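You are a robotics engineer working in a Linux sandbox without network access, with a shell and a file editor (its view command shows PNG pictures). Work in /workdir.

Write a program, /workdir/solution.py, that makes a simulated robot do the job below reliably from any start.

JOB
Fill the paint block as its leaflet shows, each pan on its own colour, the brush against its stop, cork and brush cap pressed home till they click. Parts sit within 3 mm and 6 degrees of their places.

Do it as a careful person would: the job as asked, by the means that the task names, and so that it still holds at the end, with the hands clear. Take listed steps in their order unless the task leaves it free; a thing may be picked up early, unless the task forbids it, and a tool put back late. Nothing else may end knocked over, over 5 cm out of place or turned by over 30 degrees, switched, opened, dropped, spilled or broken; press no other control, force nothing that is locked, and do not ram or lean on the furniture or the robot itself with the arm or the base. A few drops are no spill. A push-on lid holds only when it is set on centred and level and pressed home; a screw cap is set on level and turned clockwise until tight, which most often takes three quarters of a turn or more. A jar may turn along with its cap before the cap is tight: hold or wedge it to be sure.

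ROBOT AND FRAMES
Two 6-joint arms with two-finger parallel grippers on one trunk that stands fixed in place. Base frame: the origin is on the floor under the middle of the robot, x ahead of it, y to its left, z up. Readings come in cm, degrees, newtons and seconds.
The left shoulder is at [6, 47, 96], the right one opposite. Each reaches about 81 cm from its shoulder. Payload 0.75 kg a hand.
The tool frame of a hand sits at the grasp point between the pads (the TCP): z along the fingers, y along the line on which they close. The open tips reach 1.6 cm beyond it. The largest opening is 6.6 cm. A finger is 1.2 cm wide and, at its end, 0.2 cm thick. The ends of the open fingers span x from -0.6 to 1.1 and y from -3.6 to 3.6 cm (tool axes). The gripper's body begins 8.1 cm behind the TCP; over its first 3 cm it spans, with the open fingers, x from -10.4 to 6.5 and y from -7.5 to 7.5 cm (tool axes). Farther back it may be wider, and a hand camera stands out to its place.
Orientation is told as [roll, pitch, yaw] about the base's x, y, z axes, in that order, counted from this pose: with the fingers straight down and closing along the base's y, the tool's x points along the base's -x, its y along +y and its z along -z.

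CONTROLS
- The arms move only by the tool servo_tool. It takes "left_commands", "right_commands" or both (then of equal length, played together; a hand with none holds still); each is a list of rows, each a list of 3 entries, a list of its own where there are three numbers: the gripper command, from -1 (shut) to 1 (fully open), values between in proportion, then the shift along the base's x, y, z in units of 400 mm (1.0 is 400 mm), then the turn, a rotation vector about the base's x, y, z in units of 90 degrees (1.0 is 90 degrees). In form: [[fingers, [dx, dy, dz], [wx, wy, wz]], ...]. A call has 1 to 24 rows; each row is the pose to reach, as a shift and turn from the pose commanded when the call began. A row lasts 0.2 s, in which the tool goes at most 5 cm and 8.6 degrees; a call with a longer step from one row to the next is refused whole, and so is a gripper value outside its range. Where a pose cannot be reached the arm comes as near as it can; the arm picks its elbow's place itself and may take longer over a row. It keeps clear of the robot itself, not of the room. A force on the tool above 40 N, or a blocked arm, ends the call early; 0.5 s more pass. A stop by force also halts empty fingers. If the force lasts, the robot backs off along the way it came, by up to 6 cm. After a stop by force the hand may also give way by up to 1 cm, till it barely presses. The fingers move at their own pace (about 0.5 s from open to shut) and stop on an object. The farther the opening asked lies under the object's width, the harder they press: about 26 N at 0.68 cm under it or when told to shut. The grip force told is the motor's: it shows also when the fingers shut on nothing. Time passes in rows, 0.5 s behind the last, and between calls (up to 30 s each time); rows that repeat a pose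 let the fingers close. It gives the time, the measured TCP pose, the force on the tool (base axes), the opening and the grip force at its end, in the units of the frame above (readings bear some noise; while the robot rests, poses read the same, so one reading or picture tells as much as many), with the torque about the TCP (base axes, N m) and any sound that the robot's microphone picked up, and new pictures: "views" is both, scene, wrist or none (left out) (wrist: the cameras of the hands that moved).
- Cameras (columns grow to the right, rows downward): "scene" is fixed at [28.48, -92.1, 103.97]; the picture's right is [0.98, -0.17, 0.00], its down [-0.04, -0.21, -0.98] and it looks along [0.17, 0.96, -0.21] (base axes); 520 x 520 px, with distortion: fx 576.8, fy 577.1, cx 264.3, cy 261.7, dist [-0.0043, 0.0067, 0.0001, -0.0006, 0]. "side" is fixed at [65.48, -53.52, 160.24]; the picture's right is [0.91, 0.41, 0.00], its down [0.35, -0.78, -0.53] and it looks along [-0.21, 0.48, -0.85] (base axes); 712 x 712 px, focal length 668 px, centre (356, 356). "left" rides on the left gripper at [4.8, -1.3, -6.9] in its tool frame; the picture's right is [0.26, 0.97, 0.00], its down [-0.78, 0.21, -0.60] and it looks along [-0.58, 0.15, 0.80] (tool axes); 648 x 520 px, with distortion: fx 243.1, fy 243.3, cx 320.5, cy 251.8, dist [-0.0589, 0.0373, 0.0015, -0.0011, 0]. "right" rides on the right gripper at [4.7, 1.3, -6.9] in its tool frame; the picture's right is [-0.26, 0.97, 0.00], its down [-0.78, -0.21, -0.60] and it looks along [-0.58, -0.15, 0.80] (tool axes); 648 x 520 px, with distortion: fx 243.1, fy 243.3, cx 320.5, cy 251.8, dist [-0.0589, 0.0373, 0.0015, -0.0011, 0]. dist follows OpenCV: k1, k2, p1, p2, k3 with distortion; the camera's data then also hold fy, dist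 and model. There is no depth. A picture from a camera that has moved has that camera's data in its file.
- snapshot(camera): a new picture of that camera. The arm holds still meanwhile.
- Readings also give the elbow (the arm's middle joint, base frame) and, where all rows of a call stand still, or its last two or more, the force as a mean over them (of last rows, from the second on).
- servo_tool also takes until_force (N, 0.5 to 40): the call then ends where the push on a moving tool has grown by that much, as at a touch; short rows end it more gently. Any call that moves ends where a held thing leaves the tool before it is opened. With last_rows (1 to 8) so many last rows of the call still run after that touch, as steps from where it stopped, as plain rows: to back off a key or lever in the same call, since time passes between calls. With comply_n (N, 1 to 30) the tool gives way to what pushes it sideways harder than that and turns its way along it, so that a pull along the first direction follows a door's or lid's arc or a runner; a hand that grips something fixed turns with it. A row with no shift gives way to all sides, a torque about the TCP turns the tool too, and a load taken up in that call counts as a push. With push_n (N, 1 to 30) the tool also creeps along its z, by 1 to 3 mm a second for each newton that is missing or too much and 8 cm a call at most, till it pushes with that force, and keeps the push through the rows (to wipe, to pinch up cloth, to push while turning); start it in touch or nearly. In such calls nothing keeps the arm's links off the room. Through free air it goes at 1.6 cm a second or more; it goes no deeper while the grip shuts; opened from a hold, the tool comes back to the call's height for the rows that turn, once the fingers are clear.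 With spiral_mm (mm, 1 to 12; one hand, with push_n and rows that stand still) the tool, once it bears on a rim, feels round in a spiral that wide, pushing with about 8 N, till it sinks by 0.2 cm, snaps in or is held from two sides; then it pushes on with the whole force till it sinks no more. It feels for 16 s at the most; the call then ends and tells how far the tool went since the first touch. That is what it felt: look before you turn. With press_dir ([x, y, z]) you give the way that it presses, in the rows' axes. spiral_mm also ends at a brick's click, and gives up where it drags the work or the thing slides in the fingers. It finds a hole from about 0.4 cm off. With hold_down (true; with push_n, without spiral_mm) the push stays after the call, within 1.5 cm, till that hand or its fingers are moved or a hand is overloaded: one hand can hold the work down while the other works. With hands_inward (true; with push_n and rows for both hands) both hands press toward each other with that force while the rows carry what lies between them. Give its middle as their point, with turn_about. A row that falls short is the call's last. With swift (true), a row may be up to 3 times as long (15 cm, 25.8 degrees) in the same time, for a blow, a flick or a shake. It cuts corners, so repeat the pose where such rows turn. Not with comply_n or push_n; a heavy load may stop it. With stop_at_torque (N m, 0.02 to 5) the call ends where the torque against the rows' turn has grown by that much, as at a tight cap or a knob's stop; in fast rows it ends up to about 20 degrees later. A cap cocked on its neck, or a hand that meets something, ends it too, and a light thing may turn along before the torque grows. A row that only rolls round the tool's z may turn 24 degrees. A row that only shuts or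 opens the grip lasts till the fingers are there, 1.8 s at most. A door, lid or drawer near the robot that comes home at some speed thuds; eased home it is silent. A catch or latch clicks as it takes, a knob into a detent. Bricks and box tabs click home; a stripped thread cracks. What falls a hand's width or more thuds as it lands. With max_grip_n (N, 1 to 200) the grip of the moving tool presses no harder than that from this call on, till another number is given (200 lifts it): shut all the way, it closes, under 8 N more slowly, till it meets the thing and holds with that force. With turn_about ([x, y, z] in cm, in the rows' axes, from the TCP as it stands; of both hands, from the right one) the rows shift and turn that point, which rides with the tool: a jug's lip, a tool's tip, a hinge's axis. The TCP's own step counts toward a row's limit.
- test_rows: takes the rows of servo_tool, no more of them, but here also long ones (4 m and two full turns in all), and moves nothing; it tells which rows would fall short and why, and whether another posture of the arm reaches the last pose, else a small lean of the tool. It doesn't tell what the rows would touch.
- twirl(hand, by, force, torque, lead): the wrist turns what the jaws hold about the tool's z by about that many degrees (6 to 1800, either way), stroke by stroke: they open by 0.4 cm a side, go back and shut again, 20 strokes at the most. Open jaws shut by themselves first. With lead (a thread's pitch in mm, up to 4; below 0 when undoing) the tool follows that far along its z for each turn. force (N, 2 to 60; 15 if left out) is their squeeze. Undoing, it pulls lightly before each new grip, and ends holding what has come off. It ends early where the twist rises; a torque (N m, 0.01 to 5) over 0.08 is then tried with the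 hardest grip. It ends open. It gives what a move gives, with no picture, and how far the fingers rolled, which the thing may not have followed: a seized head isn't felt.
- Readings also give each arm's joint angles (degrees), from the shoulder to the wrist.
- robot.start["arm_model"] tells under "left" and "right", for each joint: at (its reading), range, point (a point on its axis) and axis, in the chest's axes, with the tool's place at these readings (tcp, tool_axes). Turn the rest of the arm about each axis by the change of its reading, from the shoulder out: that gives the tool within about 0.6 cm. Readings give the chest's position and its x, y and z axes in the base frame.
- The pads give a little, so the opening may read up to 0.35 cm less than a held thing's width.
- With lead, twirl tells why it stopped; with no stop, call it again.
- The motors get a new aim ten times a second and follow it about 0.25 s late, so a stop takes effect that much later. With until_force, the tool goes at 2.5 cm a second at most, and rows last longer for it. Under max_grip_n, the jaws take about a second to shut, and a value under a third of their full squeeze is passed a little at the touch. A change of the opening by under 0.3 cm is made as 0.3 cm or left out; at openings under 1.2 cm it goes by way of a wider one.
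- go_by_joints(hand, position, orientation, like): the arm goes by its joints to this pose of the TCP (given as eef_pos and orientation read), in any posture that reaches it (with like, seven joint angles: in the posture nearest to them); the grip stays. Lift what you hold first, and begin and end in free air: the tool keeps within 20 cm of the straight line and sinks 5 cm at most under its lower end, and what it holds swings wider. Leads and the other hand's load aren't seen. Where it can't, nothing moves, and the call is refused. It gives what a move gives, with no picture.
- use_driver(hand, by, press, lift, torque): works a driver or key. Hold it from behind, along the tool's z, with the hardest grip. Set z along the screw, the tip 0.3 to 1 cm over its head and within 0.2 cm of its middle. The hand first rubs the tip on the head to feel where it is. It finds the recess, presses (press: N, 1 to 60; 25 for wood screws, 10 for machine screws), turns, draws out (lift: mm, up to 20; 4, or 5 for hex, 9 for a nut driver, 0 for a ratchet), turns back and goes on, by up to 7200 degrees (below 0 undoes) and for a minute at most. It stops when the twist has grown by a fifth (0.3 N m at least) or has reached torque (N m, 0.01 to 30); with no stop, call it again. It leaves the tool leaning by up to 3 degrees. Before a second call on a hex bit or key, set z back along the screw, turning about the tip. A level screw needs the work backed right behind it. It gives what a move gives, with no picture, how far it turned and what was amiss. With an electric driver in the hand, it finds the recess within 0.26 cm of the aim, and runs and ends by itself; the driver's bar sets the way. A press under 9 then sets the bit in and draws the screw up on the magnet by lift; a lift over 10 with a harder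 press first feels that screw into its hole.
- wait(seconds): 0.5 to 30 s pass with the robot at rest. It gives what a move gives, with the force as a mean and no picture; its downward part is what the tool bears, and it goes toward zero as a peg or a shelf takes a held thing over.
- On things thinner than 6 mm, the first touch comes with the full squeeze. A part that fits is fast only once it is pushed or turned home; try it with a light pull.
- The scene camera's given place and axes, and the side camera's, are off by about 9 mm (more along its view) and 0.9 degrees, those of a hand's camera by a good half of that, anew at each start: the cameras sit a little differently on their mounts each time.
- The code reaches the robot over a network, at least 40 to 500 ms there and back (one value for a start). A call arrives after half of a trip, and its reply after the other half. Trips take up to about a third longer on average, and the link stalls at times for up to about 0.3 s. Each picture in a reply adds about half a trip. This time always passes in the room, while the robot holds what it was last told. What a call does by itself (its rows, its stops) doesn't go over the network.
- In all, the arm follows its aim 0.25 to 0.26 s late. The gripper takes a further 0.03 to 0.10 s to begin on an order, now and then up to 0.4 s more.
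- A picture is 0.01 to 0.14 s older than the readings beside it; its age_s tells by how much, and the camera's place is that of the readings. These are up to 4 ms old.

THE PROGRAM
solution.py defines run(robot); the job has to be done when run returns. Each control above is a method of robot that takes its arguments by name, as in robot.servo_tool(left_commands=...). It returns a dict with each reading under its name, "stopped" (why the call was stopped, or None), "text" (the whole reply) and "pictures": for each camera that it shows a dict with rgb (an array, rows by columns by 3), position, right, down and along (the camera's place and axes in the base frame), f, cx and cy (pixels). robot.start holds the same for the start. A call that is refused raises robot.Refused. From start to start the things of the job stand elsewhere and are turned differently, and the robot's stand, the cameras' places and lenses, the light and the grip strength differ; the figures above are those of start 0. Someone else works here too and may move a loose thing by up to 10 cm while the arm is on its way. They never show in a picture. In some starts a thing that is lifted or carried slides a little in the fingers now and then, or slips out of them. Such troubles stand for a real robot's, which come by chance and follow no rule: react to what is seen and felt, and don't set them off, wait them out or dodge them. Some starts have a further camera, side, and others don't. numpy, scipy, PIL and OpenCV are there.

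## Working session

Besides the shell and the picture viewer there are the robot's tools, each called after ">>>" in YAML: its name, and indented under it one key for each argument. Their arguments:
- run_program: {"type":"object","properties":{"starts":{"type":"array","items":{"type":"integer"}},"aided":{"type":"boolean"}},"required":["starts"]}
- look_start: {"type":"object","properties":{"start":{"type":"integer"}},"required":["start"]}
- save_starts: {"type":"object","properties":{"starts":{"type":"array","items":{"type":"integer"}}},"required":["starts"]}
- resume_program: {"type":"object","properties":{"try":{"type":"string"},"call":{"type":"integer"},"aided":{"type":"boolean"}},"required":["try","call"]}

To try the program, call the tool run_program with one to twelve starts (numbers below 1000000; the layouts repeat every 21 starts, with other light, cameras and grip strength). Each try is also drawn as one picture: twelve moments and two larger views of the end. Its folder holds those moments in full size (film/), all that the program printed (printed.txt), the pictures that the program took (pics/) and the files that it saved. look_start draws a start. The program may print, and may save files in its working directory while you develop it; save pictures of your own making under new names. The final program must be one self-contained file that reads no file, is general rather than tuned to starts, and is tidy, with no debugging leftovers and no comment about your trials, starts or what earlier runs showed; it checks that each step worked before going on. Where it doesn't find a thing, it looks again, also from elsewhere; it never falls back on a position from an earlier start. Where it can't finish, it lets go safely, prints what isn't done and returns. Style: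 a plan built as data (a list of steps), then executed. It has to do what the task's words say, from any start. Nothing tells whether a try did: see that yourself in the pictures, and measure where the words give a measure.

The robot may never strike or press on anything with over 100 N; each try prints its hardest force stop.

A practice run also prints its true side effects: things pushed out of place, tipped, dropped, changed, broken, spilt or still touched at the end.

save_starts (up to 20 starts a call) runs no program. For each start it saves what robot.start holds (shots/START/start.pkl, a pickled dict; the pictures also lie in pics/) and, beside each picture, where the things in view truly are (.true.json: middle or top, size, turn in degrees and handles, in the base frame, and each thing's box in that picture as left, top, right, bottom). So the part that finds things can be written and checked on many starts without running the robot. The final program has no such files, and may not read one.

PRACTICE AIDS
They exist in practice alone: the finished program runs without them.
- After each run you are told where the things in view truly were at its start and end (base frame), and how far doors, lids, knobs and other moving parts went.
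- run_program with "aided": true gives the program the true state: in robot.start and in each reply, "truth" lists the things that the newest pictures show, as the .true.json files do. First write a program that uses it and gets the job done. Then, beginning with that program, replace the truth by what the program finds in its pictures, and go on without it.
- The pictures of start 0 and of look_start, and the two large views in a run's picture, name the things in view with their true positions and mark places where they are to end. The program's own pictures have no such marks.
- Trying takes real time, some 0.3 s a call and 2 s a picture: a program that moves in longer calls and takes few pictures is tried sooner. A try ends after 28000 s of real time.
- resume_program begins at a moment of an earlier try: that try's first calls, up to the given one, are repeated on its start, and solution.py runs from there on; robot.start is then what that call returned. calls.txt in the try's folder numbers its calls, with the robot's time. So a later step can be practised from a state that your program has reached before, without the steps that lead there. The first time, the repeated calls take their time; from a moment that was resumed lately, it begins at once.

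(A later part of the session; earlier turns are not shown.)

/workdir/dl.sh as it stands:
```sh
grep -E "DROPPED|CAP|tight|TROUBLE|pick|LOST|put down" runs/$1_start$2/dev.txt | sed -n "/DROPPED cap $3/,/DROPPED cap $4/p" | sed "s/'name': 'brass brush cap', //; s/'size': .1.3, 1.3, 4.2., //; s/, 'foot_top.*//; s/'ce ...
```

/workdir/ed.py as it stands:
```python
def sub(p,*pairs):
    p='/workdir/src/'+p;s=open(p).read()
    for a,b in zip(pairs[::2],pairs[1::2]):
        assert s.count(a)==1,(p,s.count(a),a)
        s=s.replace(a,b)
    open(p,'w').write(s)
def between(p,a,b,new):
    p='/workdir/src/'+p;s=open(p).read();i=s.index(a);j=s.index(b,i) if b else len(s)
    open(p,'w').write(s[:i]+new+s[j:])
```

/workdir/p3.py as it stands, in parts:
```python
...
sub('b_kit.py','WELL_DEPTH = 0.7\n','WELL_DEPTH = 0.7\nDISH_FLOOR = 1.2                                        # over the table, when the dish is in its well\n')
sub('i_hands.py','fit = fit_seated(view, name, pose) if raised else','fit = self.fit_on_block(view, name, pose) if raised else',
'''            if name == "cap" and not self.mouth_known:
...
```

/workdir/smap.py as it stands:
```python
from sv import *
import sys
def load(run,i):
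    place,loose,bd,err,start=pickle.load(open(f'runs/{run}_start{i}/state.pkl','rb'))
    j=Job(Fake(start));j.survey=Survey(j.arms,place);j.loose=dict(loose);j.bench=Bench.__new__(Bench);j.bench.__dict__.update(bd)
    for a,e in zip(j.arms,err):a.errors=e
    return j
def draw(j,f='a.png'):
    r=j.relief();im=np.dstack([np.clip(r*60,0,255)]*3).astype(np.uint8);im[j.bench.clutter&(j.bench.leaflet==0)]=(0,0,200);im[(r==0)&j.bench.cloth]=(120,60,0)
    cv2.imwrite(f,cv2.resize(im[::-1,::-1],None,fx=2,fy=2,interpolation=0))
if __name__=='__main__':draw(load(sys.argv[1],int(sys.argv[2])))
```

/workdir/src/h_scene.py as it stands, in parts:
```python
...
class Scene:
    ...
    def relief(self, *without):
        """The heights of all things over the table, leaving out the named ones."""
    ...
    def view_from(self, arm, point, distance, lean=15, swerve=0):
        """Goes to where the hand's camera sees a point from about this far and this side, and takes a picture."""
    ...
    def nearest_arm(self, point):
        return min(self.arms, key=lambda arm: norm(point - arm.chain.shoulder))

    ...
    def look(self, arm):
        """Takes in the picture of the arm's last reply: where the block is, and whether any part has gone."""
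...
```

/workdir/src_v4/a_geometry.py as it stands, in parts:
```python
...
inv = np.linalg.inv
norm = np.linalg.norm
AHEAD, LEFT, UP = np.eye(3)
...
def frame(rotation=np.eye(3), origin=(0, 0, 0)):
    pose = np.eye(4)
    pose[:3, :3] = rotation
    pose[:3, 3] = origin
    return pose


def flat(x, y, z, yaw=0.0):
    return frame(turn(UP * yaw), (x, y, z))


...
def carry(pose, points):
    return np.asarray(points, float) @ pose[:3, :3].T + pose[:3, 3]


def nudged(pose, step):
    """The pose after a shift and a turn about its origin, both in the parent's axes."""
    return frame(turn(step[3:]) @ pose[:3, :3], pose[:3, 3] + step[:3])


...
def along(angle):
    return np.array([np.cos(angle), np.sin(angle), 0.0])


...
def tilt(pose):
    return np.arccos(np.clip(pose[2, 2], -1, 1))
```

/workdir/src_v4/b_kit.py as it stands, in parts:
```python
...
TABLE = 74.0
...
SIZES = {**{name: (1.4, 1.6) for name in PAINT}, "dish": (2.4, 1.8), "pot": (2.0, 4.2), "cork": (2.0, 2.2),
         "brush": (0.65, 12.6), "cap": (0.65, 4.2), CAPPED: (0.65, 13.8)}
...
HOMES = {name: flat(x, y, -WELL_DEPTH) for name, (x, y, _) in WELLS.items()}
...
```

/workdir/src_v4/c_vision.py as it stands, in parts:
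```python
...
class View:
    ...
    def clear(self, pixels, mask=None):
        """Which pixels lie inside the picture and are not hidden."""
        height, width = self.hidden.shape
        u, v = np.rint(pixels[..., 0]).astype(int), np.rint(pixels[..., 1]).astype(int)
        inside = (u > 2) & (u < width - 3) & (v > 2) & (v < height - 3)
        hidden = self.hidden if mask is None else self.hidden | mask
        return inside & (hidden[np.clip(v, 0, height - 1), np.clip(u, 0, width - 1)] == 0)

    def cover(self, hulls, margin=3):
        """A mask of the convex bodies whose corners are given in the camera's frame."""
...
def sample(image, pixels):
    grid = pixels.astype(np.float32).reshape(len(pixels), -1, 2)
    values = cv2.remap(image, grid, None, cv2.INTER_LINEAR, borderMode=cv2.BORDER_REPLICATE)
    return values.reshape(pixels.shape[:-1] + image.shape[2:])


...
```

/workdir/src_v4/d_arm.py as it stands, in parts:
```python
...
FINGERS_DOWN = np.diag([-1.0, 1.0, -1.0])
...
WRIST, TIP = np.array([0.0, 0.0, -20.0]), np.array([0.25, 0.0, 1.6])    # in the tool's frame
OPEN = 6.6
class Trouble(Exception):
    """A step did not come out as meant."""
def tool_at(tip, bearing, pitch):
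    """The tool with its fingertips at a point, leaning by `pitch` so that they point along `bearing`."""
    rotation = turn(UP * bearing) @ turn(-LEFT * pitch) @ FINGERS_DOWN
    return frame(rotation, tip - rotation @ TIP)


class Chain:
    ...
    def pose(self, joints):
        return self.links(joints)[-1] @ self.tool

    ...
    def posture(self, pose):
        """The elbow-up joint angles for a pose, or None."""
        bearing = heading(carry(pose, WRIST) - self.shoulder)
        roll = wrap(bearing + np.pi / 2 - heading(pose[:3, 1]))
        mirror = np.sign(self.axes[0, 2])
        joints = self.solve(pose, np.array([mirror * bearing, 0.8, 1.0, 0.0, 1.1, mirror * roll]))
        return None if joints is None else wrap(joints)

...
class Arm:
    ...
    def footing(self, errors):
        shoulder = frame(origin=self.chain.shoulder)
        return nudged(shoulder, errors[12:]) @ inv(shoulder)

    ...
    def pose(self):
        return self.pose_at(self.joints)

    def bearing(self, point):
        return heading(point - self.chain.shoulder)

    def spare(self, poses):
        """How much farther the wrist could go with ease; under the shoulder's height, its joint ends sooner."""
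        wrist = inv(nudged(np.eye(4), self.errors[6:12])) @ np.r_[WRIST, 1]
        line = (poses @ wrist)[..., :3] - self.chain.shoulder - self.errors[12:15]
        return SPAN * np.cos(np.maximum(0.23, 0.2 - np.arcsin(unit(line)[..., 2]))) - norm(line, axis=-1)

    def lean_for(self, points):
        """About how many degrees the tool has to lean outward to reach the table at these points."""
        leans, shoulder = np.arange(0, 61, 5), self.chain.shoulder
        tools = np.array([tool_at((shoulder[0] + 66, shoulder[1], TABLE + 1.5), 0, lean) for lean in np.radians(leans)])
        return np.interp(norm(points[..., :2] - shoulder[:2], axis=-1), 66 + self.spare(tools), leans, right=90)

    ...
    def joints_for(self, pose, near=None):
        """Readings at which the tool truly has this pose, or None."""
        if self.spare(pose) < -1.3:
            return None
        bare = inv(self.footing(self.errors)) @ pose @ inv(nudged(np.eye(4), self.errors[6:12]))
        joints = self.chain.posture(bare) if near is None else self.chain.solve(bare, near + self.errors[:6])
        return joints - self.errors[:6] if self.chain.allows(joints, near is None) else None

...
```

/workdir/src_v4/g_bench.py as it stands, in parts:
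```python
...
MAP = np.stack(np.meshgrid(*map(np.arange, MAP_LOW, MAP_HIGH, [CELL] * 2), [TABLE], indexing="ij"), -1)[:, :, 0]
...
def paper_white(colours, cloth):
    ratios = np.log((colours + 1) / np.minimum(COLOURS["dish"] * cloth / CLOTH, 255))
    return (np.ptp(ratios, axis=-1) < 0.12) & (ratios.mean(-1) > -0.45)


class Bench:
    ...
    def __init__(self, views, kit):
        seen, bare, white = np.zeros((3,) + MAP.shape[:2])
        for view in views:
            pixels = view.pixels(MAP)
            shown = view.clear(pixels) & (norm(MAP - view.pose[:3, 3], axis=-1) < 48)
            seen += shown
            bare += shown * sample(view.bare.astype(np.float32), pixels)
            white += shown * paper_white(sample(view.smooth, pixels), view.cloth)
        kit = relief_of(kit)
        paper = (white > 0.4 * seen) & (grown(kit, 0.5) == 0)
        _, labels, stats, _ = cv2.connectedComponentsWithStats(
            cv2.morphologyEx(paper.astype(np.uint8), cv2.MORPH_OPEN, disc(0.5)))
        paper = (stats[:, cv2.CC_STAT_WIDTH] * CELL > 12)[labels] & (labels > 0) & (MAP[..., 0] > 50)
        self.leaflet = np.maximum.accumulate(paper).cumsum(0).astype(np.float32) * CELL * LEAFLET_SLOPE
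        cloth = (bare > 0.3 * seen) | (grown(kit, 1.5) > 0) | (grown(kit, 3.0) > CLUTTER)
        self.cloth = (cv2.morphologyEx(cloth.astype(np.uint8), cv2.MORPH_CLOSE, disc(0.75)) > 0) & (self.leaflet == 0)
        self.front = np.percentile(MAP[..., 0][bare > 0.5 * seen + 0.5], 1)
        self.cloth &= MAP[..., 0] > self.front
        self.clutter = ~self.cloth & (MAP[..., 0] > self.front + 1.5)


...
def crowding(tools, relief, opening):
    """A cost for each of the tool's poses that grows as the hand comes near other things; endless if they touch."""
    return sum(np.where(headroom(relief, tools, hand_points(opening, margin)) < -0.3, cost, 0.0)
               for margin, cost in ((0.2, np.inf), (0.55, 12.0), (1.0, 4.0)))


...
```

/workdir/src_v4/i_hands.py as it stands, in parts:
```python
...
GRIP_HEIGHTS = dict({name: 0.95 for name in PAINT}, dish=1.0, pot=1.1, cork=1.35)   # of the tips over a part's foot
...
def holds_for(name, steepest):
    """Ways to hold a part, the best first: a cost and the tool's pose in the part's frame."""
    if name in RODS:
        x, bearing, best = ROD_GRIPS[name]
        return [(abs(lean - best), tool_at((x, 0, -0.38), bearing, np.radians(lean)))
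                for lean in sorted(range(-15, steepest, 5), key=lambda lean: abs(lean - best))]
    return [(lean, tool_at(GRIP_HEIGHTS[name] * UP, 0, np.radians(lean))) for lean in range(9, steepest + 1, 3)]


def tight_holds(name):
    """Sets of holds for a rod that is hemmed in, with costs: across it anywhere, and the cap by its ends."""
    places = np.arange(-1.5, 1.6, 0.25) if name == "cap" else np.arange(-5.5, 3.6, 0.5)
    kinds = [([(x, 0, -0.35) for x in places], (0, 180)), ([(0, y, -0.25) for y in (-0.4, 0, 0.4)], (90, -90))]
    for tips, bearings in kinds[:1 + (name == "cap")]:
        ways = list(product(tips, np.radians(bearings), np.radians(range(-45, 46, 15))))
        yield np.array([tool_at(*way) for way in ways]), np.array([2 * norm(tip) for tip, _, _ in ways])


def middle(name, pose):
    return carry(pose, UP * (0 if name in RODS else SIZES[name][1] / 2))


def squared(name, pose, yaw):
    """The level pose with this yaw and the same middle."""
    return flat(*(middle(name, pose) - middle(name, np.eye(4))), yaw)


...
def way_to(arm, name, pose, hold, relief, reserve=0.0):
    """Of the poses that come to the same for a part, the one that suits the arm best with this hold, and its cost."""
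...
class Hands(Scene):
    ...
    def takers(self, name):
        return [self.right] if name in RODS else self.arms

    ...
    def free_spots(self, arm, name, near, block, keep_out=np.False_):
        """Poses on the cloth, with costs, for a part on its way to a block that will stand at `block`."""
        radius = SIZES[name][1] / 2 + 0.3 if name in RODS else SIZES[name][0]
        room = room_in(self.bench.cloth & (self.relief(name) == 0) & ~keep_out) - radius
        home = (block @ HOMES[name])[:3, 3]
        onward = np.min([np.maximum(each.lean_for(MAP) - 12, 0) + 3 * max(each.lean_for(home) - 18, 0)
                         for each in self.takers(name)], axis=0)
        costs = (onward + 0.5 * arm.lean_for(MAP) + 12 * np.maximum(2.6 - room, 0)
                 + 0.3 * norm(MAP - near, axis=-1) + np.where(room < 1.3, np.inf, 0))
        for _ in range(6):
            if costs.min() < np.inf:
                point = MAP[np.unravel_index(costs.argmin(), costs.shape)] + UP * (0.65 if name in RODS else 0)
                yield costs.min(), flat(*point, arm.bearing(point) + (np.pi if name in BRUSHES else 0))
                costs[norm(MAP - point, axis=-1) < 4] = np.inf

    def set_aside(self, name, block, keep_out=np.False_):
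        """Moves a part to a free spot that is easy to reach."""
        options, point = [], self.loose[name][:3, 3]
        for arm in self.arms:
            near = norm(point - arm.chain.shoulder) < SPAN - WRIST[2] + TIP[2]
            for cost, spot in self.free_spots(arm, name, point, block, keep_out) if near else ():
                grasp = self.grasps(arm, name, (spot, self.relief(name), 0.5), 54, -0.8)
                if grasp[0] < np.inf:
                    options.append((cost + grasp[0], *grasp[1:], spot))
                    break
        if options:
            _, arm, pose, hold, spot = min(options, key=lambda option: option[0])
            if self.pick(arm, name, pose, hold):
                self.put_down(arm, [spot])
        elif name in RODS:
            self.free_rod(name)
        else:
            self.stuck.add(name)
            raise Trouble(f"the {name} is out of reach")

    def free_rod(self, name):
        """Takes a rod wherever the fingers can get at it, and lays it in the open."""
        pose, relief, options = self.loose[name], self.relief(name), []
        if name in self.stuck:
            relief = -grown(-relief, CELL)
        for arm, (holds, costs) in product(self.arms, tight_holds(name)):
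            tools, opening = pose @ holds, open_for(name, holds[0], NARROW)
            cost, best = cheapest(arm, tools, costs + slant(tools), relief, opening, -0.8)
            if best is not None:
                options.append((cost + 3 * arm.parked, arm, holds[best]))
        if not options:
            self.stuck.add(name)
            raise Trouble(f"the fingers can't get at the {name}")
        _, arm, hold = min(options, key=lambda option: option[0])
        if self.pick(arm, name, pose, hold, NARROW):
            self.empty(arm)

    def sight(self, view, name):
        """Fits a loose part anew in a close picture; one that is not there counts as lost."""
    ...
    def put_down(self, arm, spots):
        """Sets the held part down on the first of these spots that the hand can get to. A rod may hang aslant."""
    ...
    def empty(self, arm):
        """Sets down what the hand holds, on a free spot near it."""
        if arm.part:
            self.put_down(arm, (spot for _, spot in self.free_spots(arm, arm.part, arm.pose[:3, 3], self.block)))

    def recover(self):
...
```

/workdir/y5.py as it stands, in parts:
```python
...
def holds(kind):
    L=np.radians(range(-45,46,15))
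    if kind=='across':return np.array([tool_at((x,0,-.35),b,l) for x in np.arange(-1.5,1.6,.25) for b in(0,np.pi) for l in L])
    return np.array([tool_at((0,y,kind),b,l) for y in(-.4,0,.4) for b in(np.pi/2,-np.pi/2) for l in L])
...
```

```bash
cd /workdir; sed -n '/DROPPED cap 2/,$p' runs/032_start6/dev.txt | grep -vE "seated\?|block (left|right)|^\[[0-9]+\] == (look|draw|seat|lay|drop [01])|recognise" | sed "s/'name': 'brass brush cap', //; s/'size': .1.3, 1.3, 4.2., //; s/, 'foot_top.*//; s/'centre': //; s/\['act', '_drop', //" | cut -c1-180 | grep -v "CAP lost" | head -90
```

```text
[215] DROPPED cap 2 11.8 -4.2 10
[217] TROUBLE let go ['act', '_drop']
[217] == make safe t 66
[220]    FOUND BLOCK [45.68  1.27 -1.62]
[220] block [ 45.68   1.27 -92.61] front 35.75 {'red': [45.2, 15.7], 'orange': [58.5, 23.3], 'yellow': [50.7, 16.3], 'purple': [45.5, 25.4], 'pink': [60.2, 7.4], 'pot': [66.3, -37.
[220] == drop 2 t 66
[220] == drop 3 t 66
[222]    CAP [ 41.09 -10.1   75.49] yaw -83 pitch 27 in block [11.57 -4.07 -0.11] TRUE [{[41.3, -9.9, 75.5], 'yaw': -175.0, 'tilt': 118
[222] pick cap right at [ 41.09 -10.1   75.49] lean 30 swerve -129
[223]    CAP [ 41.09 -10.05  75.54] yaw -82 pitch 26 in block [11.5  -4.13 -0.06] TRUE [{[41.3, -9.9, 75.5], 'yaw': -175.0, 'tilt': 118
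[226]    tight hold [ 0.5   0.   -0.35] span 1.3
[226]    picked True 1.19 [ 0.06 -0.    0.02 -0.3   0.22 -0.15]
[229]    feel cap 1.00 [-0.1  -0.01 -0.08 -0.   -0.04  0.35]
[231]    press [('right', array([0., 0., 0.]), array([ 44.81, -13.31,  74.26]), [1.3, 1.8, 0.6])]
[233]    sight cap 1.00 0.97 [ 44.72 -13.86  74.69] [-0.06 -0.02  0.14  0.18  0.08  0.16]
[233]    CAP [ 44.72 -13.86  74.69] yaw 86 pitch 0 in block [15.21 -0.32 -0.91] TRUE [{[44.9, -13.8, 74.6], 'yaw': -4.0, 'tilt': 90
[233]    put down
[233]    free_rod None
[235]    sight cap 0.97 0.88 [ 44.68 -13.9   74.63] [-0.04 -0.04 -0.06  0.53 -0.04 -0.5 ]
[235]    CAP [ 44.68 -13.9   74.63] yaw 86 pitch -1 in block [15.14 -0.31 -0.97] TRUE [{[44.9, -13.8, 74.6], 'yaw': -4.0, 'tilt': 90
[235]    mouth True [28.66 13.09  1.24] [206.59 154.94  72.58] [ 44.68 -13.9   74.63] 85.56606335200756
[235] pick cap right at [ 44.68 -13.9   74.63] lean 0 swerve 45
[236]    sight cap 1.00 0.99 [ 44.71 -13.9   74.67] [ 0.03  0.01  0.03 -0.79  0.06  0.49]
[236]    CAP [ 44.71 -13.9   74.67] yaw 86 pitch 0 in block [15.19 -0.35 -0.93] TRUE [{[44.9, -13.8, 74.6], 'yaw': -4.0, 'tilt': 90
[239]    picked True 1.21 [ 0.16  0.   -0.06 -0.01  0.32 -0.02]
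[241] DROPPED cap 3 4.6 -4.6 -20
[243] TROUBLE let go ['act', '_drop']
[243] == make safe t 70
[246]    FOUND BLOCK [45.69  1.27 -1.62]
[246] block [ 45.69   1.27 -92.6 ] front 35.75 {'red': [45.2, 15.7], 'orange': [58.5, 23.3], 'yellow': [50.7, 16.3], 'purple': [45.5, 25.4], 'pink': [60.2, 7.4], 'pot': [66.3, -37.
[246] == drop 2 t 71
[246] == drop 3 t 71
[246] == drop 4 t 71
[248]    CAP [40.82 -3.35 76.19] yaw 67 pitch 2 in block [ 4.84 -4.65  0.59] TRUE [{[41.0, -3.3, 76.3], 'yaw': 158.0, 'tilt': 90
[248] TROUBLE the fingers can't get at the cap 'fetch', 'g', 'free_rod']
[248] == make safe t 74
[250]    FOUND BLOCK [45.71  1.28 -1.62]
[250] block [ 45.71   1.28 -92.57] front 35.75 {'red': [45.2, 15.7], 'orange': [58.5, 23.3], 'yellow': [50.7, 16.3], 'purple': [45.5, 25.4], 'pink': [60.2, 7.4], 'pot': [66.3, -37.
[250] == drop 2 t 74
[250] == drop 3 t 74
[250] == drop 4 t 74
[250] pick cap left at [40.82 -3.35 76.19] lean 15 swerve 122
[252]    CAP [40.51 -4.06 76.15] yaw 68 pitch 0 in block [ 5.5  -4.93  0.55] TRUE [{[41.0, -3.3, 76.3], 'yaw': 158.0, 'tilt': 90
[255]    tight hold [ 1.5   0.   -0.35] span 1.3
[255]    picked True 1.19 [ 0.19 -0.    0.16  0.23  0.16 -0.21]
[258]    feel cap 1.00 [ 0.42 -0.07 -0.3   0.   -0.66  1.06]
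[260]    press [('left', array([0., 0., 0.]), array([40.62, 13.93, 75.08]), [-2.6, 2.6, -0.9])]
[262]    sight cap 0.22 0.03 [39.07 13.47 74.65] [-0.8  -1.02 -0.3  11.18 -9.68 -2.54]
[262]    LOST cap
[262]    put down
[262]    free_rod None
[283] TROUBLE not in sight: cap 'fetch', 'find_lost', 'search']
[283] == make safe t 90
[285]    FOUND BLOCK [45.68  1.25 -1.62]
[285] block [ 45.68   1.25 -92.63] front 35.75 {'red': [45.2, 15.7], 'orange': [58.5, 23.3], 'yellow': [50.7, 16.3], 'purple': [45.5, 25.4], 'pink': [60.2, 7.4], 'pot': [66.3, -37.
[285] == drop 2 t 90
[285] == drop 3 t 90
[285] == drop 4 t 90
[305] TROUBLE not in sight: cap 'fetch', 'find_lost', 'search']
[305] == make safe t 106
[307]    FOUND BLOCK [45.67  1.27 -1.62]
[316]    LOST red
[316]    LOST orange
[316]    LOST yellow
[316]    LOST purple
[316]    LOST pink
[316]    LOST pot
[316]    LOST cork
[316]    LOST green
[316] block [ 45.67   1.27 -92.63] front 36.0 {'red': [45.1, 15.7], 'orange': [58.5, 23.4], 'yellow': [50.7, 16.2], 'purple': [45.5, 25.4], 'pink': [60.3, 7.4], 'pot': [66.1, -36.7
[316] == drop 2 t 118
[316] == drop 3 t 118
[316] == drop 4 t 118
[332]    CAP [38.82 13.16 74.65] yaw 157 pitch 0 in block [-11.56  -7.39  -0.95] TRUE [{[39.0, 13.2, 74.6], 'yaw': -118.0, 'tilt': 90
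[332] pick cap left at [38.82 13.16 74.65] lean 0 swerve -157
[335]    CAP [38.64 13.22 74.63] yaw 152 pitch 4 in block [-11.53  -7.47  -0.97] TRUE [{[39.0, 13.2, 74.6], 'yaw': -118.0, 'tilt': 90
[338]    tight hold [ 1.25  0.   -0.35] span 1.3
[338]    picked True 1.21 [-0.02  0.   -0.12 -0.05  0.   -0.26]
[338] TROUBLE there is no room to put the cap down 'fetch', 'g', 'free_rod', 'empty', 'g', 'put_down']
[338] == make safe t 131
[341]    FOUND BLOCK [45.68  1.25 -1.62]
[342]    feel cap 0.65 [-0.31  0.01 -0.05  0.    0.12 -0.77]
[342]    feel cap 0.60 [-0.56  0.06  0.02 -0.    0.29 -1.76]
[342]    feel cap 0.63 [ 0.06  0.06 -0.11  0.    0.42 -2.09]
[342]    feel cap 0.61 [-0.34  0.1   0.02  0.    0.45 -2.5 ]
[342]    feel cap 0.55 [-0.65  0.07 -0.32  0.   -0.85 -1.37]
[342]    feel cap 0.65 [-0.06  0.06 -0.4   0.   -0.61 -1.89]
[342]    feel cap 0.45 [-0.12  0.09 -0.07 -0.   -0.16 -1.97]
[342]    feel cap 0.47 [-0.56  0.05  0.15 -0.   -0.01 -1.62]
[342]    feel cap 0.50 [ 0.03  0.05  0.02  0.   -0.4   1.08]
```

```bash
cd /workdir; python - <<'E'
from ed import *
between('i_hands.py','def tight_holds(name):','def middle(name','''def tight_holds(name):
    """Sets of holds for a rod that is hemmed in, with costs: across it anywhere, and the cap by its ends."""
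    places = np.arange(-1.5, 1.6, 0.25) if name == "cap" else np.arange(-5.5, 3.6, 0.5)
    across, by_ends = [(x, 0, -0.35) for x in places], list(product([0], (-0.4, 0, 0.4), (-0.25, 0.2)))
    for tips, bearings in [(across, (0, 180)), (by_ends, (90, -90))][:1 + (name == "cap")]:
        ways = list(product(tips, np.radians(bearings), np.radians(range(-45, 46, 15))))
        costs = [2 * np.hypot(x, y) + 20 * (z > 0) for (x, y, z), _, _ in ways]
        yield np.array([tool_at(*way) for way in ways]), np.array(costs)


''')
sub('i_hands.py','options.append((cost + 3 * arm.parked, arm, holds[best]))','options.append((cost + 25 * (arm not in self.takers(name)), arm, holds[best]))')
E
cat > y6.py <<'E'
from smap import *
from kv import keeps
j=load('032',6);j.survey.place=np.array([45.68,1.25,-1.62]);j.seated={'dish','black','blue','brown'}
for n in list(j.seated)+['cap']:j.loose.pop(n)
j.loose['brush']=flat(45,18,74.65,0)
for arm in j.arms:
  for c,s in j.free_spots(arm,'cap',np.array([38.8,13.2,75]),j.block):print(arm.side,round(c),s[:3,3],arm.lean_for(s[:3,3]),j.right.lean_for(s[:3,3]))
draw(j)
E
python y6.py
```

```text
Traceback (most recent call last):
  File "/workdir/y6.py", line 4, in <module>
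    for n in list(j.seated)+['cap']:j.loose.pop(n)
                                    ~~~~~~~~~~~^^^
KeyError: 'dish'
```

View /workdir/a.png

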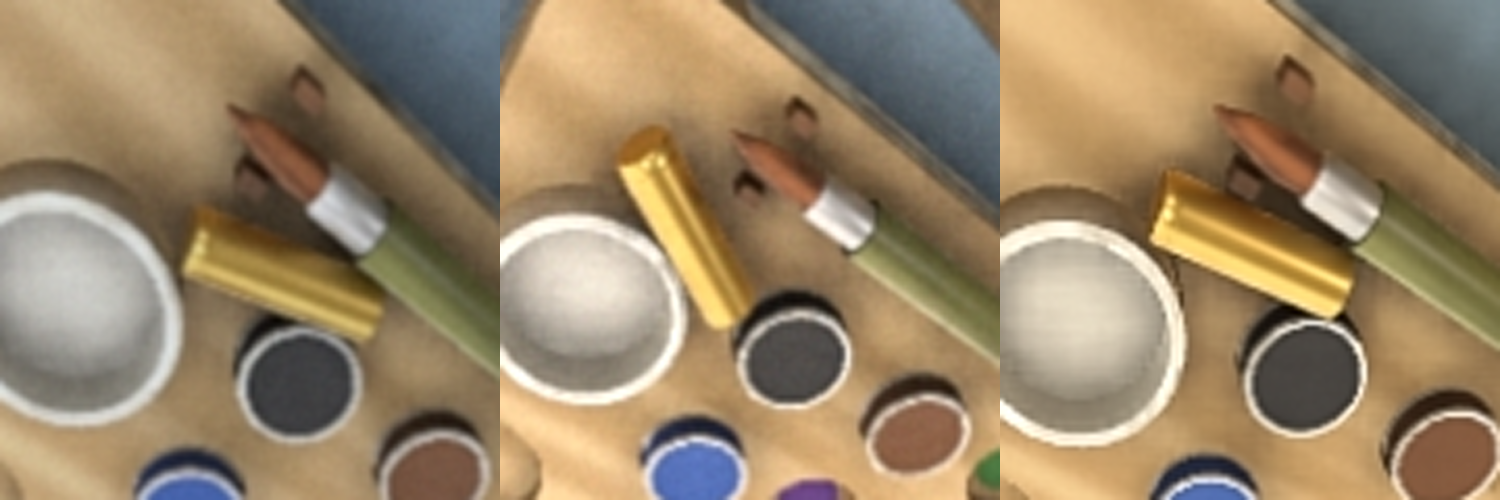

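```bash
cd /workdir; sed -i 's/j.loose.pop(n)/j.loose.pop(n,0)/' y6.py; python y6.py; grep -E "pick brush|put down|sight brush" runs/032_start0/dev.txt | tail -12;  grep -E "pick brush|put down|sight brush" runs/032_start6/dev.txt | tail
```

```text
left 26 [ 40.75 -13.25  74.65] 30.53776067868688 0.0
left 29 [ 44.75 -13.75  74.65] 40.57365938489287 0.0
left 45 [58.75 -2.   74.65] 40.26093199569584 29.599980451012513
left 47 [ 48.75 -13.    74.65] 52.905521337658165 0.0
left 54 [ 52.5  -14.25  74.65] 90.0 0.0
left 54 [ 47.5  -16.75  74.65] 90.0 0.0
right 8 [ 44.5  -13.75  74.65] 0.0 0.0
right 9 [ 48.5  -14.    74.65] 0.0 0.0
right 9 [ 52.5  -14.25  74.65] 0.0 0.0
right 10 [ 47.25 -17.75  74.65] 0.0 0.0
right 10 [ 55.75 -16.5   74.65] 0.0 0.0
right 12 [ 51.25 -18.    74.65] 0.0 0.0
[361]    put down
[370]    put down
[381]    put down
[390]    put down
[399]    put down
[408]    put down
[417]    put down
[426]    put down
[435]    put down
[444]    put down
[453]    put down
[462]    put down
[37]    put down
[98] pick brush right at [ 40.82 -23.1   75.32] lean 20 swerve -115
[99]    sight brush 0.77 0.73 [ 40.85 -23.22  75.37] [ 0.02 -0.12  0.05 -1.25 -0.21 -0.32]
[155]    put down
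[180]    put down
[206]    put down
[233]    put down
[262]    put down
[346]    put down
[355] TROUBLE something lies where the cap was to be put down ['act', 'recover', 'empty', 'g', 'put_down']
```

View /workdir/a.png

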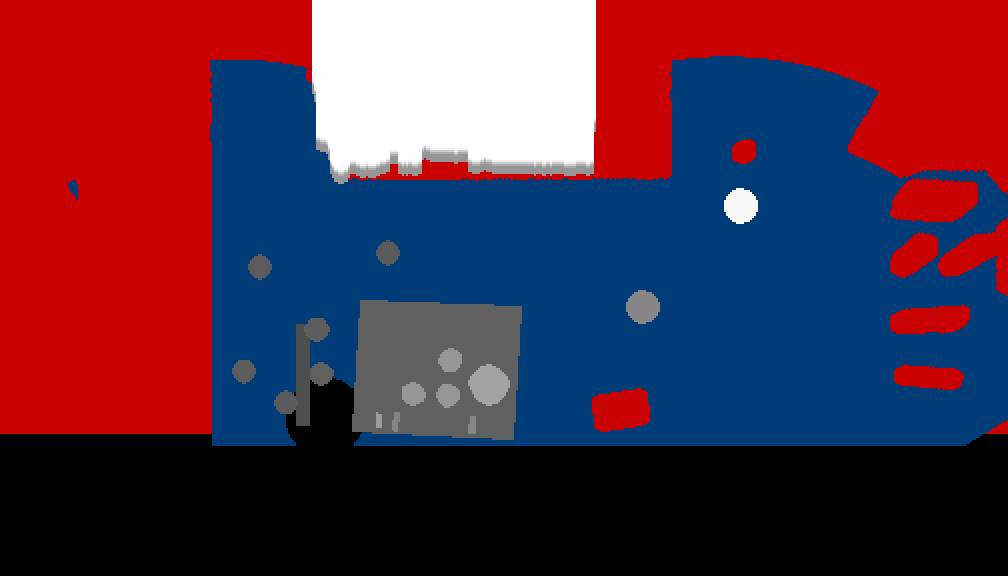

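```bash
cd /workdir; cat > y7.py <<'E'
from smap import *
j=load('032',1);a=j.right;print(j.loose.keys())
for d in(73,74,75,76):
    p=a.chain.shoulder*(1,1,0)+d*along(.33)+UP*(TABLE+1)
    print(d,[(l,round(a.spare(tool_at(p,.33,np.radians(l))),2),a.joints_for(tool_at(p,.33,np.radians(l))) is not None) for l in(36,42,48,51,54,57,60)])
for l in(48,51,54,57,60):print(l,crowding(tool_at(p,.33,np.radians(l))[None],np.zeros(MAP.shape[:2]),6.4))
E
python y7.py; grep -n "dish" runs/032_start1/dev.txt | cut -c1-220 | head -20
```

```text
dict_keys(['red', 'orange', 'yellow', 'purple', 'pink', 'pot', 'cork', 'brush', 'cap', 'green', 'dish'])
73 [(36, np.float64(-1.88), False), (42, np.float64(-0.59), False), (48, np.float64(0.37), True), (51, np.float64(0.72), False), (54, np.float64(0.96), False), (57, np.float64(1.1), False), (60, np.float64(1.13), False)]
74 [(36, np.float64(-2.87), False), (42, np.float64(-1.57), False), (48, np.float64(-0.59), True), (51, np.float64(-0.24), True), (54, np.float64(0.02), False), (57, np.float64(0.17), False), (60, np.float64(0.21), False)]
75 [(36, np.float64(-3.86), False), (42, np.float64(-2.55), False), (48, np.float64(-1.55), False), (51, np.float64(-1.19), False), (54, np.float64(-0.93), False), (57, np.float64(-0.76), False), (60, np.float64(-0.71), False)]
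76 [(36, np.float64(-4.84), False), (42, np.float64(-3.52), False), (48, np.float64(-2.52), False), (51, np.float64(-2.15), False), (54, np.float64(-1.87), False), (57, np.float64(-1.7), False), (60, np.float64(-1.63), False)]
48 [0.]
51 [0.]
54 [0.]
57 [0.]
60 [4.]
34:[19] block [ 57.14   0.49 -90.52] front 36.25 {'red': [49.8, 24.1], 'orange': [58.3, 34.1], 'yellow': [55.7, 24.9], 'blue': [67.6, 28.7], 'purple': [42.0, 34.5], 'pink': [61.0, 17.5], 'black': [47.1, 32.5], 'brown': [
88:[65] == seat the dish t 30
89:[65] pick dish right at [ 68.43 -27.07  73.93] lean 21 swerve 0
91:[67]    LOST dish
92:[67]    recognise; still lost ['dish']
94:[69]    resting recognise 2 dish 0.96 [ 77.25 -22.56  74.9 ] tilt 0 top 0
96:[69] TROUBLE the dish is out of reach ['act', 'seat', 'insert', 'fetch', 'set_aside']
101:[71] block [ 45.78   2.67 -90.46] front 36.25 {'red': [49.8, 24.1], 'orange': [58.3, 34.1], 'yellow': [55.7, 24.9], 'purple': [42.0, 34.5], 'pink': [61.0, 17.5], 'pot': [64.2, -17.0], 'cork': [43.5, -28.5], 'brush': 
106:[71] == seat the dish t 32
107:[71] TROUBLE the dish is out of reach ['act', 'seat', 'insert', 'fetch', 'set_aside']
112:[73] block [ 45.77   2.68 -90.46] front 36.25 {'red': [49.8, 24.1], 'orange': [58.3, 34.1], 'yellow': [55.7, 24.9], 'purple': [42.0, 34.5], 'pink': [61.0, 17.5], 'pot': [64.2, -17.0], 'cork': [43.5, -28.5], 'brush': 
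117:[73] == seat the dish t 33
118:[73] TROUBLE the dish is out of reach ['act', 'seat', 'insert', 'fetch', 'set_aside']
133:[85]    LOST dish
142:[85]    recognise; still lost ['dish']
144:[85] block [ 45.77   2.66 -90.44] front 36.25 {'red': [49.8, 24.0], 'orange': [58.3, 34.1], 'yellow': [55.8, 24.9], 'purple': [42.0, 34.5], 'pink': [61.2, 17.4], 'pot': [64.0, -16.6], 'cork': [43.5, -28.5], 'brush': 
149:[85] == seat the dish t 43
150:[87]    resting recognise 2 dish 0.94 [ 77.04 -22.7   74.9 ] tilt 0 top 0
152:[87] TROUBLE the dish is out of reach ['act', 'seat', 'insert', 'fetch', 'set_aside']
157:[89] block [ 45.78   2.67 -90.44] front 36.25 {'red': [49.8, 24.0], 'orange': [58.3, 34.1], 'yellow': [55.8, 24.9], 'purple': [42.0, 34.5], 'pink': [61.2, 17.4], 'pot': [64.0, -16.6], 'cork': [43.5, -28.5], 'brush': 
```

```bash
cd /workdir; python - <<'E'
from ed import *
sub('i_hands.py','''    return [(lean, tool_at(GRIP_HEIGHTS[name] * UP, 0, np.radians(lean))) for lean in range(9, steepest + 1, 3)]
''','''    # At the end of the arm's reach, the fingertips may stay short of the part's middle.
    return [(lean + 50 * short, tool_at((-short * SIZES[name][0], 0, GRIP_HEIGHTS[name]), 0, np.radians(lean)))
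            for short in (0, 0.2, 0.42) for lean in range(45 if short else 9, steepest + 1, 3)]
''','''        """Poses on the cloth, with costs, for a part on its way to a block that will stand at `block`."""
''','''        """Poses on the cloth, with costs, for a part on its way to a block that will stand at `block`, if any."""
''','''        home = (block @ HOMES[name])[:3, 3]
        onward = np.min([np.maximum(each.lean_for(MAP) - 12, 0) + 3 * max(each.lean_for(home) - 18, 0)
                         for each in self.takers(name)], axis=0)
        costs = (onward + 0.5 * arm.lean_for(MAP) + 12 * np.maximum(2.6 - room, 0)
                 + 0.3 * norm(MAP - near, axis=-1) + np.where(room < 1.3, np.inf, 0))
''','''        costs = (0.5 * arm.lean_for(MAP) + 12 * np.maximum(2.6 - room, 0) + 0.3 * norm(MAP - near, axis=-1)
                 + np.where(room < 1.3, np.inf, 0))
        if block is not None:
            home = (block @ HOMES[name])[:3, 3]
            costs += np.min([np.maximum(each.lean_for(MAP) - 12, 0) + 3 * max(each.lean_for(home) - 18, 0)
                             for each in self.takers(name)], axis=0)
''','''        """Sets down what the hand holds, on a free spot near it."""
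        if arm.part:
            self.put_down(arm, (spot for _, spot in self.free_spots(arm, arm.part, arm.pose[:3, 3], self.block)))
''','''        """Sets down what the hand holds on a free spot near it, one that is handy to the block if it can."""
        if arm.part:
            self.put_down(arm, (spot for block in (self.block, None)
                                for _, spot in self.free_spots(arm, arm.part, arm.pose[:3, 3], block)))
''')
E
cat > y7.py <<'E'
from smap import *
j=load('032',1);a=j.right;j.survey.place=np.array([45.78,2.67,np.radians(-90.4)])
j.pick=lambda *a:print('   pick',a[0].side,a[1],round(np.degrees(tilt(a[3]@frame(FINGERS_DOWN)))),carry(a[3],TIP))
print(j.loose['dish'][:3,3]);j.set_aside('dish',j.block)
j.loose.pop('dish')
for n in('dish','red','pot','cork'):
  keep=j.loose.get(n)
  for d in(73,74,74.5,75,75.5,76):
    j.loose[n]=flat(*(a.chain.shoulder*(1,1,0)+d*along(.33)+UP*TABLE));print(n,d,end='');j.stuck=set()
    for k in range(2):
        try:j.set_aside(n,j.block);break
        except Trouble as e:print(' ',e)
  j.loose.pop(n)
E
python y7.py
```

```text
[ 76.94 -22.8   73.96]Traceback (most recent call last):
  File "/workdir/y7.py", line 4, in <module>
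    print(j.loose['dish'][:3,3]);j.set_aside('dish',j.block)
                                 ~~~~~~~~~~~^^^^^^^^^^^^^^^^
  File "/workdir/src/i_hands.py", line 237, in set_aside
    raise Trouble(f"the {name} is out of reach")
lib.Trouble: the dish is out of reach
```

```bash
cd /workdir; cat > y8.py <<'E'
from smap import *
j=load('032',1);a=j.right;j.survey.place=np.array([45.78,2.67,np.radians(-90.4)])
P=j.loose['dish'];print(norm(P[:2,3]-a.chain.shoulder[:2]),norm(P[:3,3]-a.chain.shoulder),np.degrees(a.errors[:6]),a.errors[6:])
rel=j.relief('dish')
for c,h in holds_for('dish',54):
    T=squared('dish',P,a.bearing(P[:3,3]))@h
    if c>44:print(c,round(a.spare(T),2),a.joints_for(T) is not None,crowding(T[None],rel,6.4),np.degrees(a.chain.posture(inv(a.footing(a.errors))@T@inv(nudged(np.eye(4),a.errors[6:12])))))
print(np.degrees(a.chain.range))
draw(j)
E
python y8.py
```

```text
74.95277140342128 78.12692242160482 [ 1.96 -0.07  0.07 -6.09 -1.28 -0.73] [ 0.02  0.05  0.04 -0.   -0.   -0.   -0.06  0.35 -0.19 -0.01 -0.    0.  ]
45 -1.97 False [inf] [18.47 76.48 25.99  0.62 32.74 -0.57]
48 -1.52 False [inf] [18.47 73.26 34.2   0.8  24.75 -0.75]
51 -1.16 False [inf] [18.47 71.42 39.73  1.08 18.06 -1.03]
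54 -0.9 False [inf] [18.47 70.29 43.93  1.61 11.99 -1.55]
55.0 -1.51 False [inf] [18.47 73.61 31.86  0.68 29.73 -0.64]
58.0 -1.06 False [inf] [18.47 71.25 38.36  0.88 22.6  -0.84]
61.0 -0.71 False [inf] [18.47 69.77 43.18  1.2  16.26 -1.16]
64.0 -0.45 False [inf] [18.47 68.85 46.98  1.86 10.38 -1.81]
66.0 -1.0 False [inf] [18.47 71.2  36.83  0.74 27.18 -0.71]
69.0 -0.55 True [inf] [18.47 69.34 42.31  0.97 20.55 -0.93]
72.0 -0.2 True [inf] [18.47 68.14 46.61  1.36 14.46 -1.32]
75.0 0.05 False [inf] [18.47 67.39 50.07  2.22  8.75 -2.18]
[[-175.  175.]
 [-104.   70.]
 [   2.  178.]
 [-175.  175.]
 [-105.  126.]
 [-175.  175.]]
```

View /workdir/a.png

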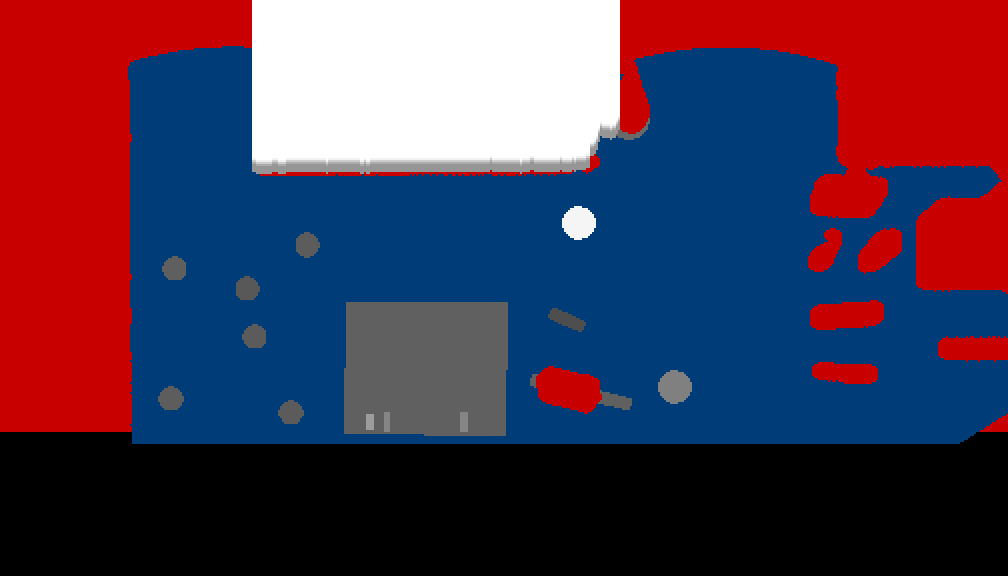

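```bash
cd /workdir; python - <<'E'
from ed import *
sub('g_bench.py','''            white += shown * paper_white(sample(view.smooth, pixels), view.cloth)
''','''            open_to_view = view.clear(pixels, view.cover([carry(inv(view.pose), body) for body in kit]))
            white += shown * open_to_view * paper_white(sample(view.smooth, pixels), view.cloth)
''')
sub('i_hands.py','''            self.stuck.add(name)
            raise Trouble(f"the {name} is out of reach")
''','''            self.stuck.add(name)
            arm = self.nearest_arm(point)
            arm.width = OPEN
            self.view_from(arm, point, 4, 45)
            self.sight(self.look(arm), name)
            raise Trouble(f"the {name} seems to be out of reach")
''')
E
cat > y7.py <<'E'
from smap import *
j=load('029',110);a=j.right;j.survey.place=np.array([45.78,2.67,np.radians(-90.4)])
j.pick=lambda *a:print('   pick',a[0].side,a[1],round(np.degrees(tilt(a[3]@frame(FINGERS_DOWN)))),carry(a[3],TIP))
j.look=lambda a:None;j.sight=lambda *a:None
def tr(arm,T,**k):print('  look from',carry(T,TIP),round(np.degrees(tilt(T@frame(FINGERS_DOWN)))),end='');raise Trouble('x')
j.travel=tr
j.loose={}
for n in('dish','red','pot','cork'):
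  for d in(73,74,74.5,75,75.5,76):
    j.loose[n]=flat(*(a.chain.shoulder*(1,1,0)+d*along(.25)+UP*TABLE));print(n,d,end='');j.stuck=set()
    for k in range(2):
        try:j.set_aside(n,j.block);break
        except Trouble as e:print(' ',e)
  j.loose.pop(n)
E
python y7.py
```

```text
dish 73  look from [ 75.04 -30.63  77.34] 50  x
  look from [ 75.04 -30.63  77.34] 50  x
dish 74  look from [ 72.94 -29.91  80.36] 45  x
  look from [ 72.94 -29.91  80.36] 45  x
dish 74.5  look from [ 73.91 -30.99  80.36] 45  x
  look from [ 73.91 -30.99  80.36] 45  x
dish 75  look from [ 74.39 -30.87  80.36] 45  x
  look from [ 74.39 -30.87  80.36] 45  x
dish 75.5  look from [ 74.88 -30.74  80.36] 45  x
  look from [ 74.88 -30.74  80.36] 45  x
dish 76  look from [ 75.36 -30.62  80.36] 45  x
  look from [ 75.36 -30.62  80.36] 45  x
red 73  look from [ 75.04 -30.63  77.34] 50  x
  look from [ 75.04 -30.63  77.34] 50  x
red 74  look from [ 72.94 -29.91  80.36] 45  x
  look from [ 72.94 -29.91  80.36] 45  x
red 74.5  look from [ 73.91 -30.99  80.36] 45  x
  look from [ 73.91 -30.99  80.36] 45  x
red 75  look from [ 74.39 -30.87  80.36] 45  x
  look from [ 74.39 -30.87  80.36] 45  x
red 75.5  look from [ 74.88 -30.74  80.36] 45  x
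  look from [ 74.88 -30.74  80.36] 45  x
red 76  look from [ 75.36 -30.62  80.36] 45  x
  look from [ 75.36 -30.62  80.36] 45  x
pot 73  look from [ 75.04 -30.63  77.34] 50  x
  look from [ 75.04 -30.63  77.34] 50  x
pot 74  look from [ 72.94 -29.91  80.36] 45  x
  look from [ 72.94 -29.91  80.36] 45  x
pot 74.5  look from [ 73.91 -30.99  80.36] 45  x
  look from [ 73.91 -30.99  80.36] 45  x
pot 75  look from [ 74.39 -30.87  80.36] 45  x
  look from [ 74.39 -30.87  80.36] 45  x
pot 75.5  look from [ 74.88 -30.74  80.36] 45  x
  look from [ 74.88 -30.74  80.36] 45  x
pot 76  look from [ 75.36 -30.62  80.36] 45  x
  look from [ 75.36 -30.62  80.36] 45  x
cork 73  look from [ 75.04 -30.63  77.34] 50  x
  look from [ 75.04 -30.63  77.34] 50  x
cork 74  look from [ 72.94 -29.91  80.36] 45  x
  look from [ 72.94 -29.91  80.36] 45  x
cork 74.5  look from [ 73.91 -30.99  80.36] 45  x
  look from [ 73.91 -30.99  80.36] 45  x
cork 75  look from [ 74.39 -30.87  80.36] 45  x
  look from [ 74.39 -30.87  80.36] 45  x
cork 75.5  look from [ 74.88 -30.74  80.36] 45  x
  look from [ 74.88 -30.74  80.36] 45  x
cork 76  look from [ 75.36 -30.62  80.36] 45  x
  look from [ 75.36 -30.62  80.36] 45  x
```

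```bash
cd /workdir; cat > y8.py <<'E'
from smap import *
j=load('029',110);a=j.right;j.survey.place=np.array([45.78,2.67,np.radians(-90.4)])
j.loose={'dish':flat(*(a.chain.shoulder*(1,1,0)+73*along(.25)+UP*TABLE))}
P=j.loose['dish'];print(P[:3,3],norm(P[:3,3]-a.chain.shoulder),np.degrees(a.errors[:6]),a.errors[6:])
rel=j.relief('dish')
for c,h in holds_for('dish',54):
    T=squared('dish',P,a.bearing(P[:3,3]))@h
    if c>40:print(c,round(a.spare(T),2),a.joints_for(T) is not None,crowding(T[None],rel,6.4),np.degrees(a.chain.posture(inv(a.footing(a.errors))@T@inv(nudged(np.eye(4),a.errors[6:12])))),[way_to(a,'dish',s,h,rel,.5)[0] for _,s in j.free_spots(a,'dish',P[:3,3],j.block)])
print([s[:3,3] for _,s in j.free_spots(a,'dish',P[:3,3],j.block)])
draw(j)
E
python y8.py
```

```text
[ 76.77 -28.94  74.  ] 76.24303246854758 [ 0.66  0.22 -0.09 -2.04  0.79  1.27] [ 0.14  0.01  0.06  0.   -0.01  0.   -0.08 -0.15 -0.05 -0.   -0.    0.  ]
42 -0.88 False [inf] [14.42 71.22 35.66  0.4  31.76 -0.21] [np.float64(3.0), np.float64(3.0), np.float64(3.0), np.float64(3.0), np.float64(3.0), np.float64(3.0)]
45 -0.35 True [inf] [14.42 68.98 41.82  0.45 24.84 -0.27] [np.float64(3.0), np.float64(3.0), np.float64(3.0), np.float64(3.0), np.float64(3.0), np.float64(3.0)]
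48 0.1 True [inf] [14.43 67.48 46.61  0.53 18.56 -0.36] [np.float64(7.0), np.float64(3.0), np.float64(3.0), np.float64(1.5), np.float64(1.5), np.float64(3.0)]
51 0.46 False [inf] [14.43 66.48 50.49  0.67 12.68 -0.5 ] [np.float64(7.0), np.float64(1.5), np.float64(1.5), np.float64(1.5), np.float64(1.5), np.float64(3.0)]
54 0.72 False [inf] [14.44 65.87 53.7   1.01  7.08 -0.84] [np.float64(7.5), np.float64(1.5), np.float64(1.5), np.float64(1.5), np.float64(1.5), np.float64(3.0)]
55.0 0.12 True [inf] [14.42 67.41 45.08  0.48 23.15 -0.3 ] [np.float64(3.0), np.float64(3.0), np.float64(3.0), np.float64(1.5), np.float64(1.5), np.float64(3.0)]
58.0 0.57 True [inf] [14.43 66.11 49.47  0.57 17.06 -0.4 ] [np.float64(3.0), np.float64(1.5), np.float64(1.5), np.float64(1.5), np.float64(1.5), np.float64(3.0)]
61.0 0.92 False [inf] [14.44 65.25 53.09  0.75 11.3  -0.57] [np.float64(6.0), np.float64(1.5), np.float64(1.5), np.float64(1.5), np.float64(1.5), np.float64(3.0)]
64.0 1.17 False [inf] [14.44 64.74 56.11  1.23  5.79 -1.05] [np.float64(6.0), np.float64(1.5), np.float64(1.5), np.float64(1.5), np.float64(1.5), np.float64(3.0)]
66.0 0.63 True [inf] [14.42 65.84 48.34  0.51 21.46 -0.34] [np.float64(4.5), np.float64(3.0), np.float64(3.0), np.float64(1.5), np.float64(1.5), np.float64(3.0)]
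69.0 1.07 True [inf] [14.43 64.72 52.39  0.62 15.53 -0.45] [np.float64(6.0), np.float64(1.5), np.float64(1.5), np.float64(1.5), np.float64(1.5), np.float64(1.5)]
72.0 1.42 False [inf] [14.44 63.99 55.78  0.85  9.88 -0.68] [np.float64(6.0), np.float64(1.5), np.float64(1.5), np.float64(1.5), np.float64(1.5), np.float64(1.5)]
75.0 1.67 False [inf] [14.44 63.57 58.63  1.58  4.44 -1.41] [np.float64(6.0), np.float64(1.5), np.float64(1.5), np.float64(1.5), np.float64(1.5), np.float64(1.5)]
[array([ 62.75, -33.5 ,  74.  ]), array([ 63.5, -37.5,  74. ]), array([ 64. , -41.5,  74. ]), array([ 59.5, -36.5,  74. ]), array([ 60. , -40.5,  74. ]), array([ 64.25, -45.5 ,  74.  ])]
```

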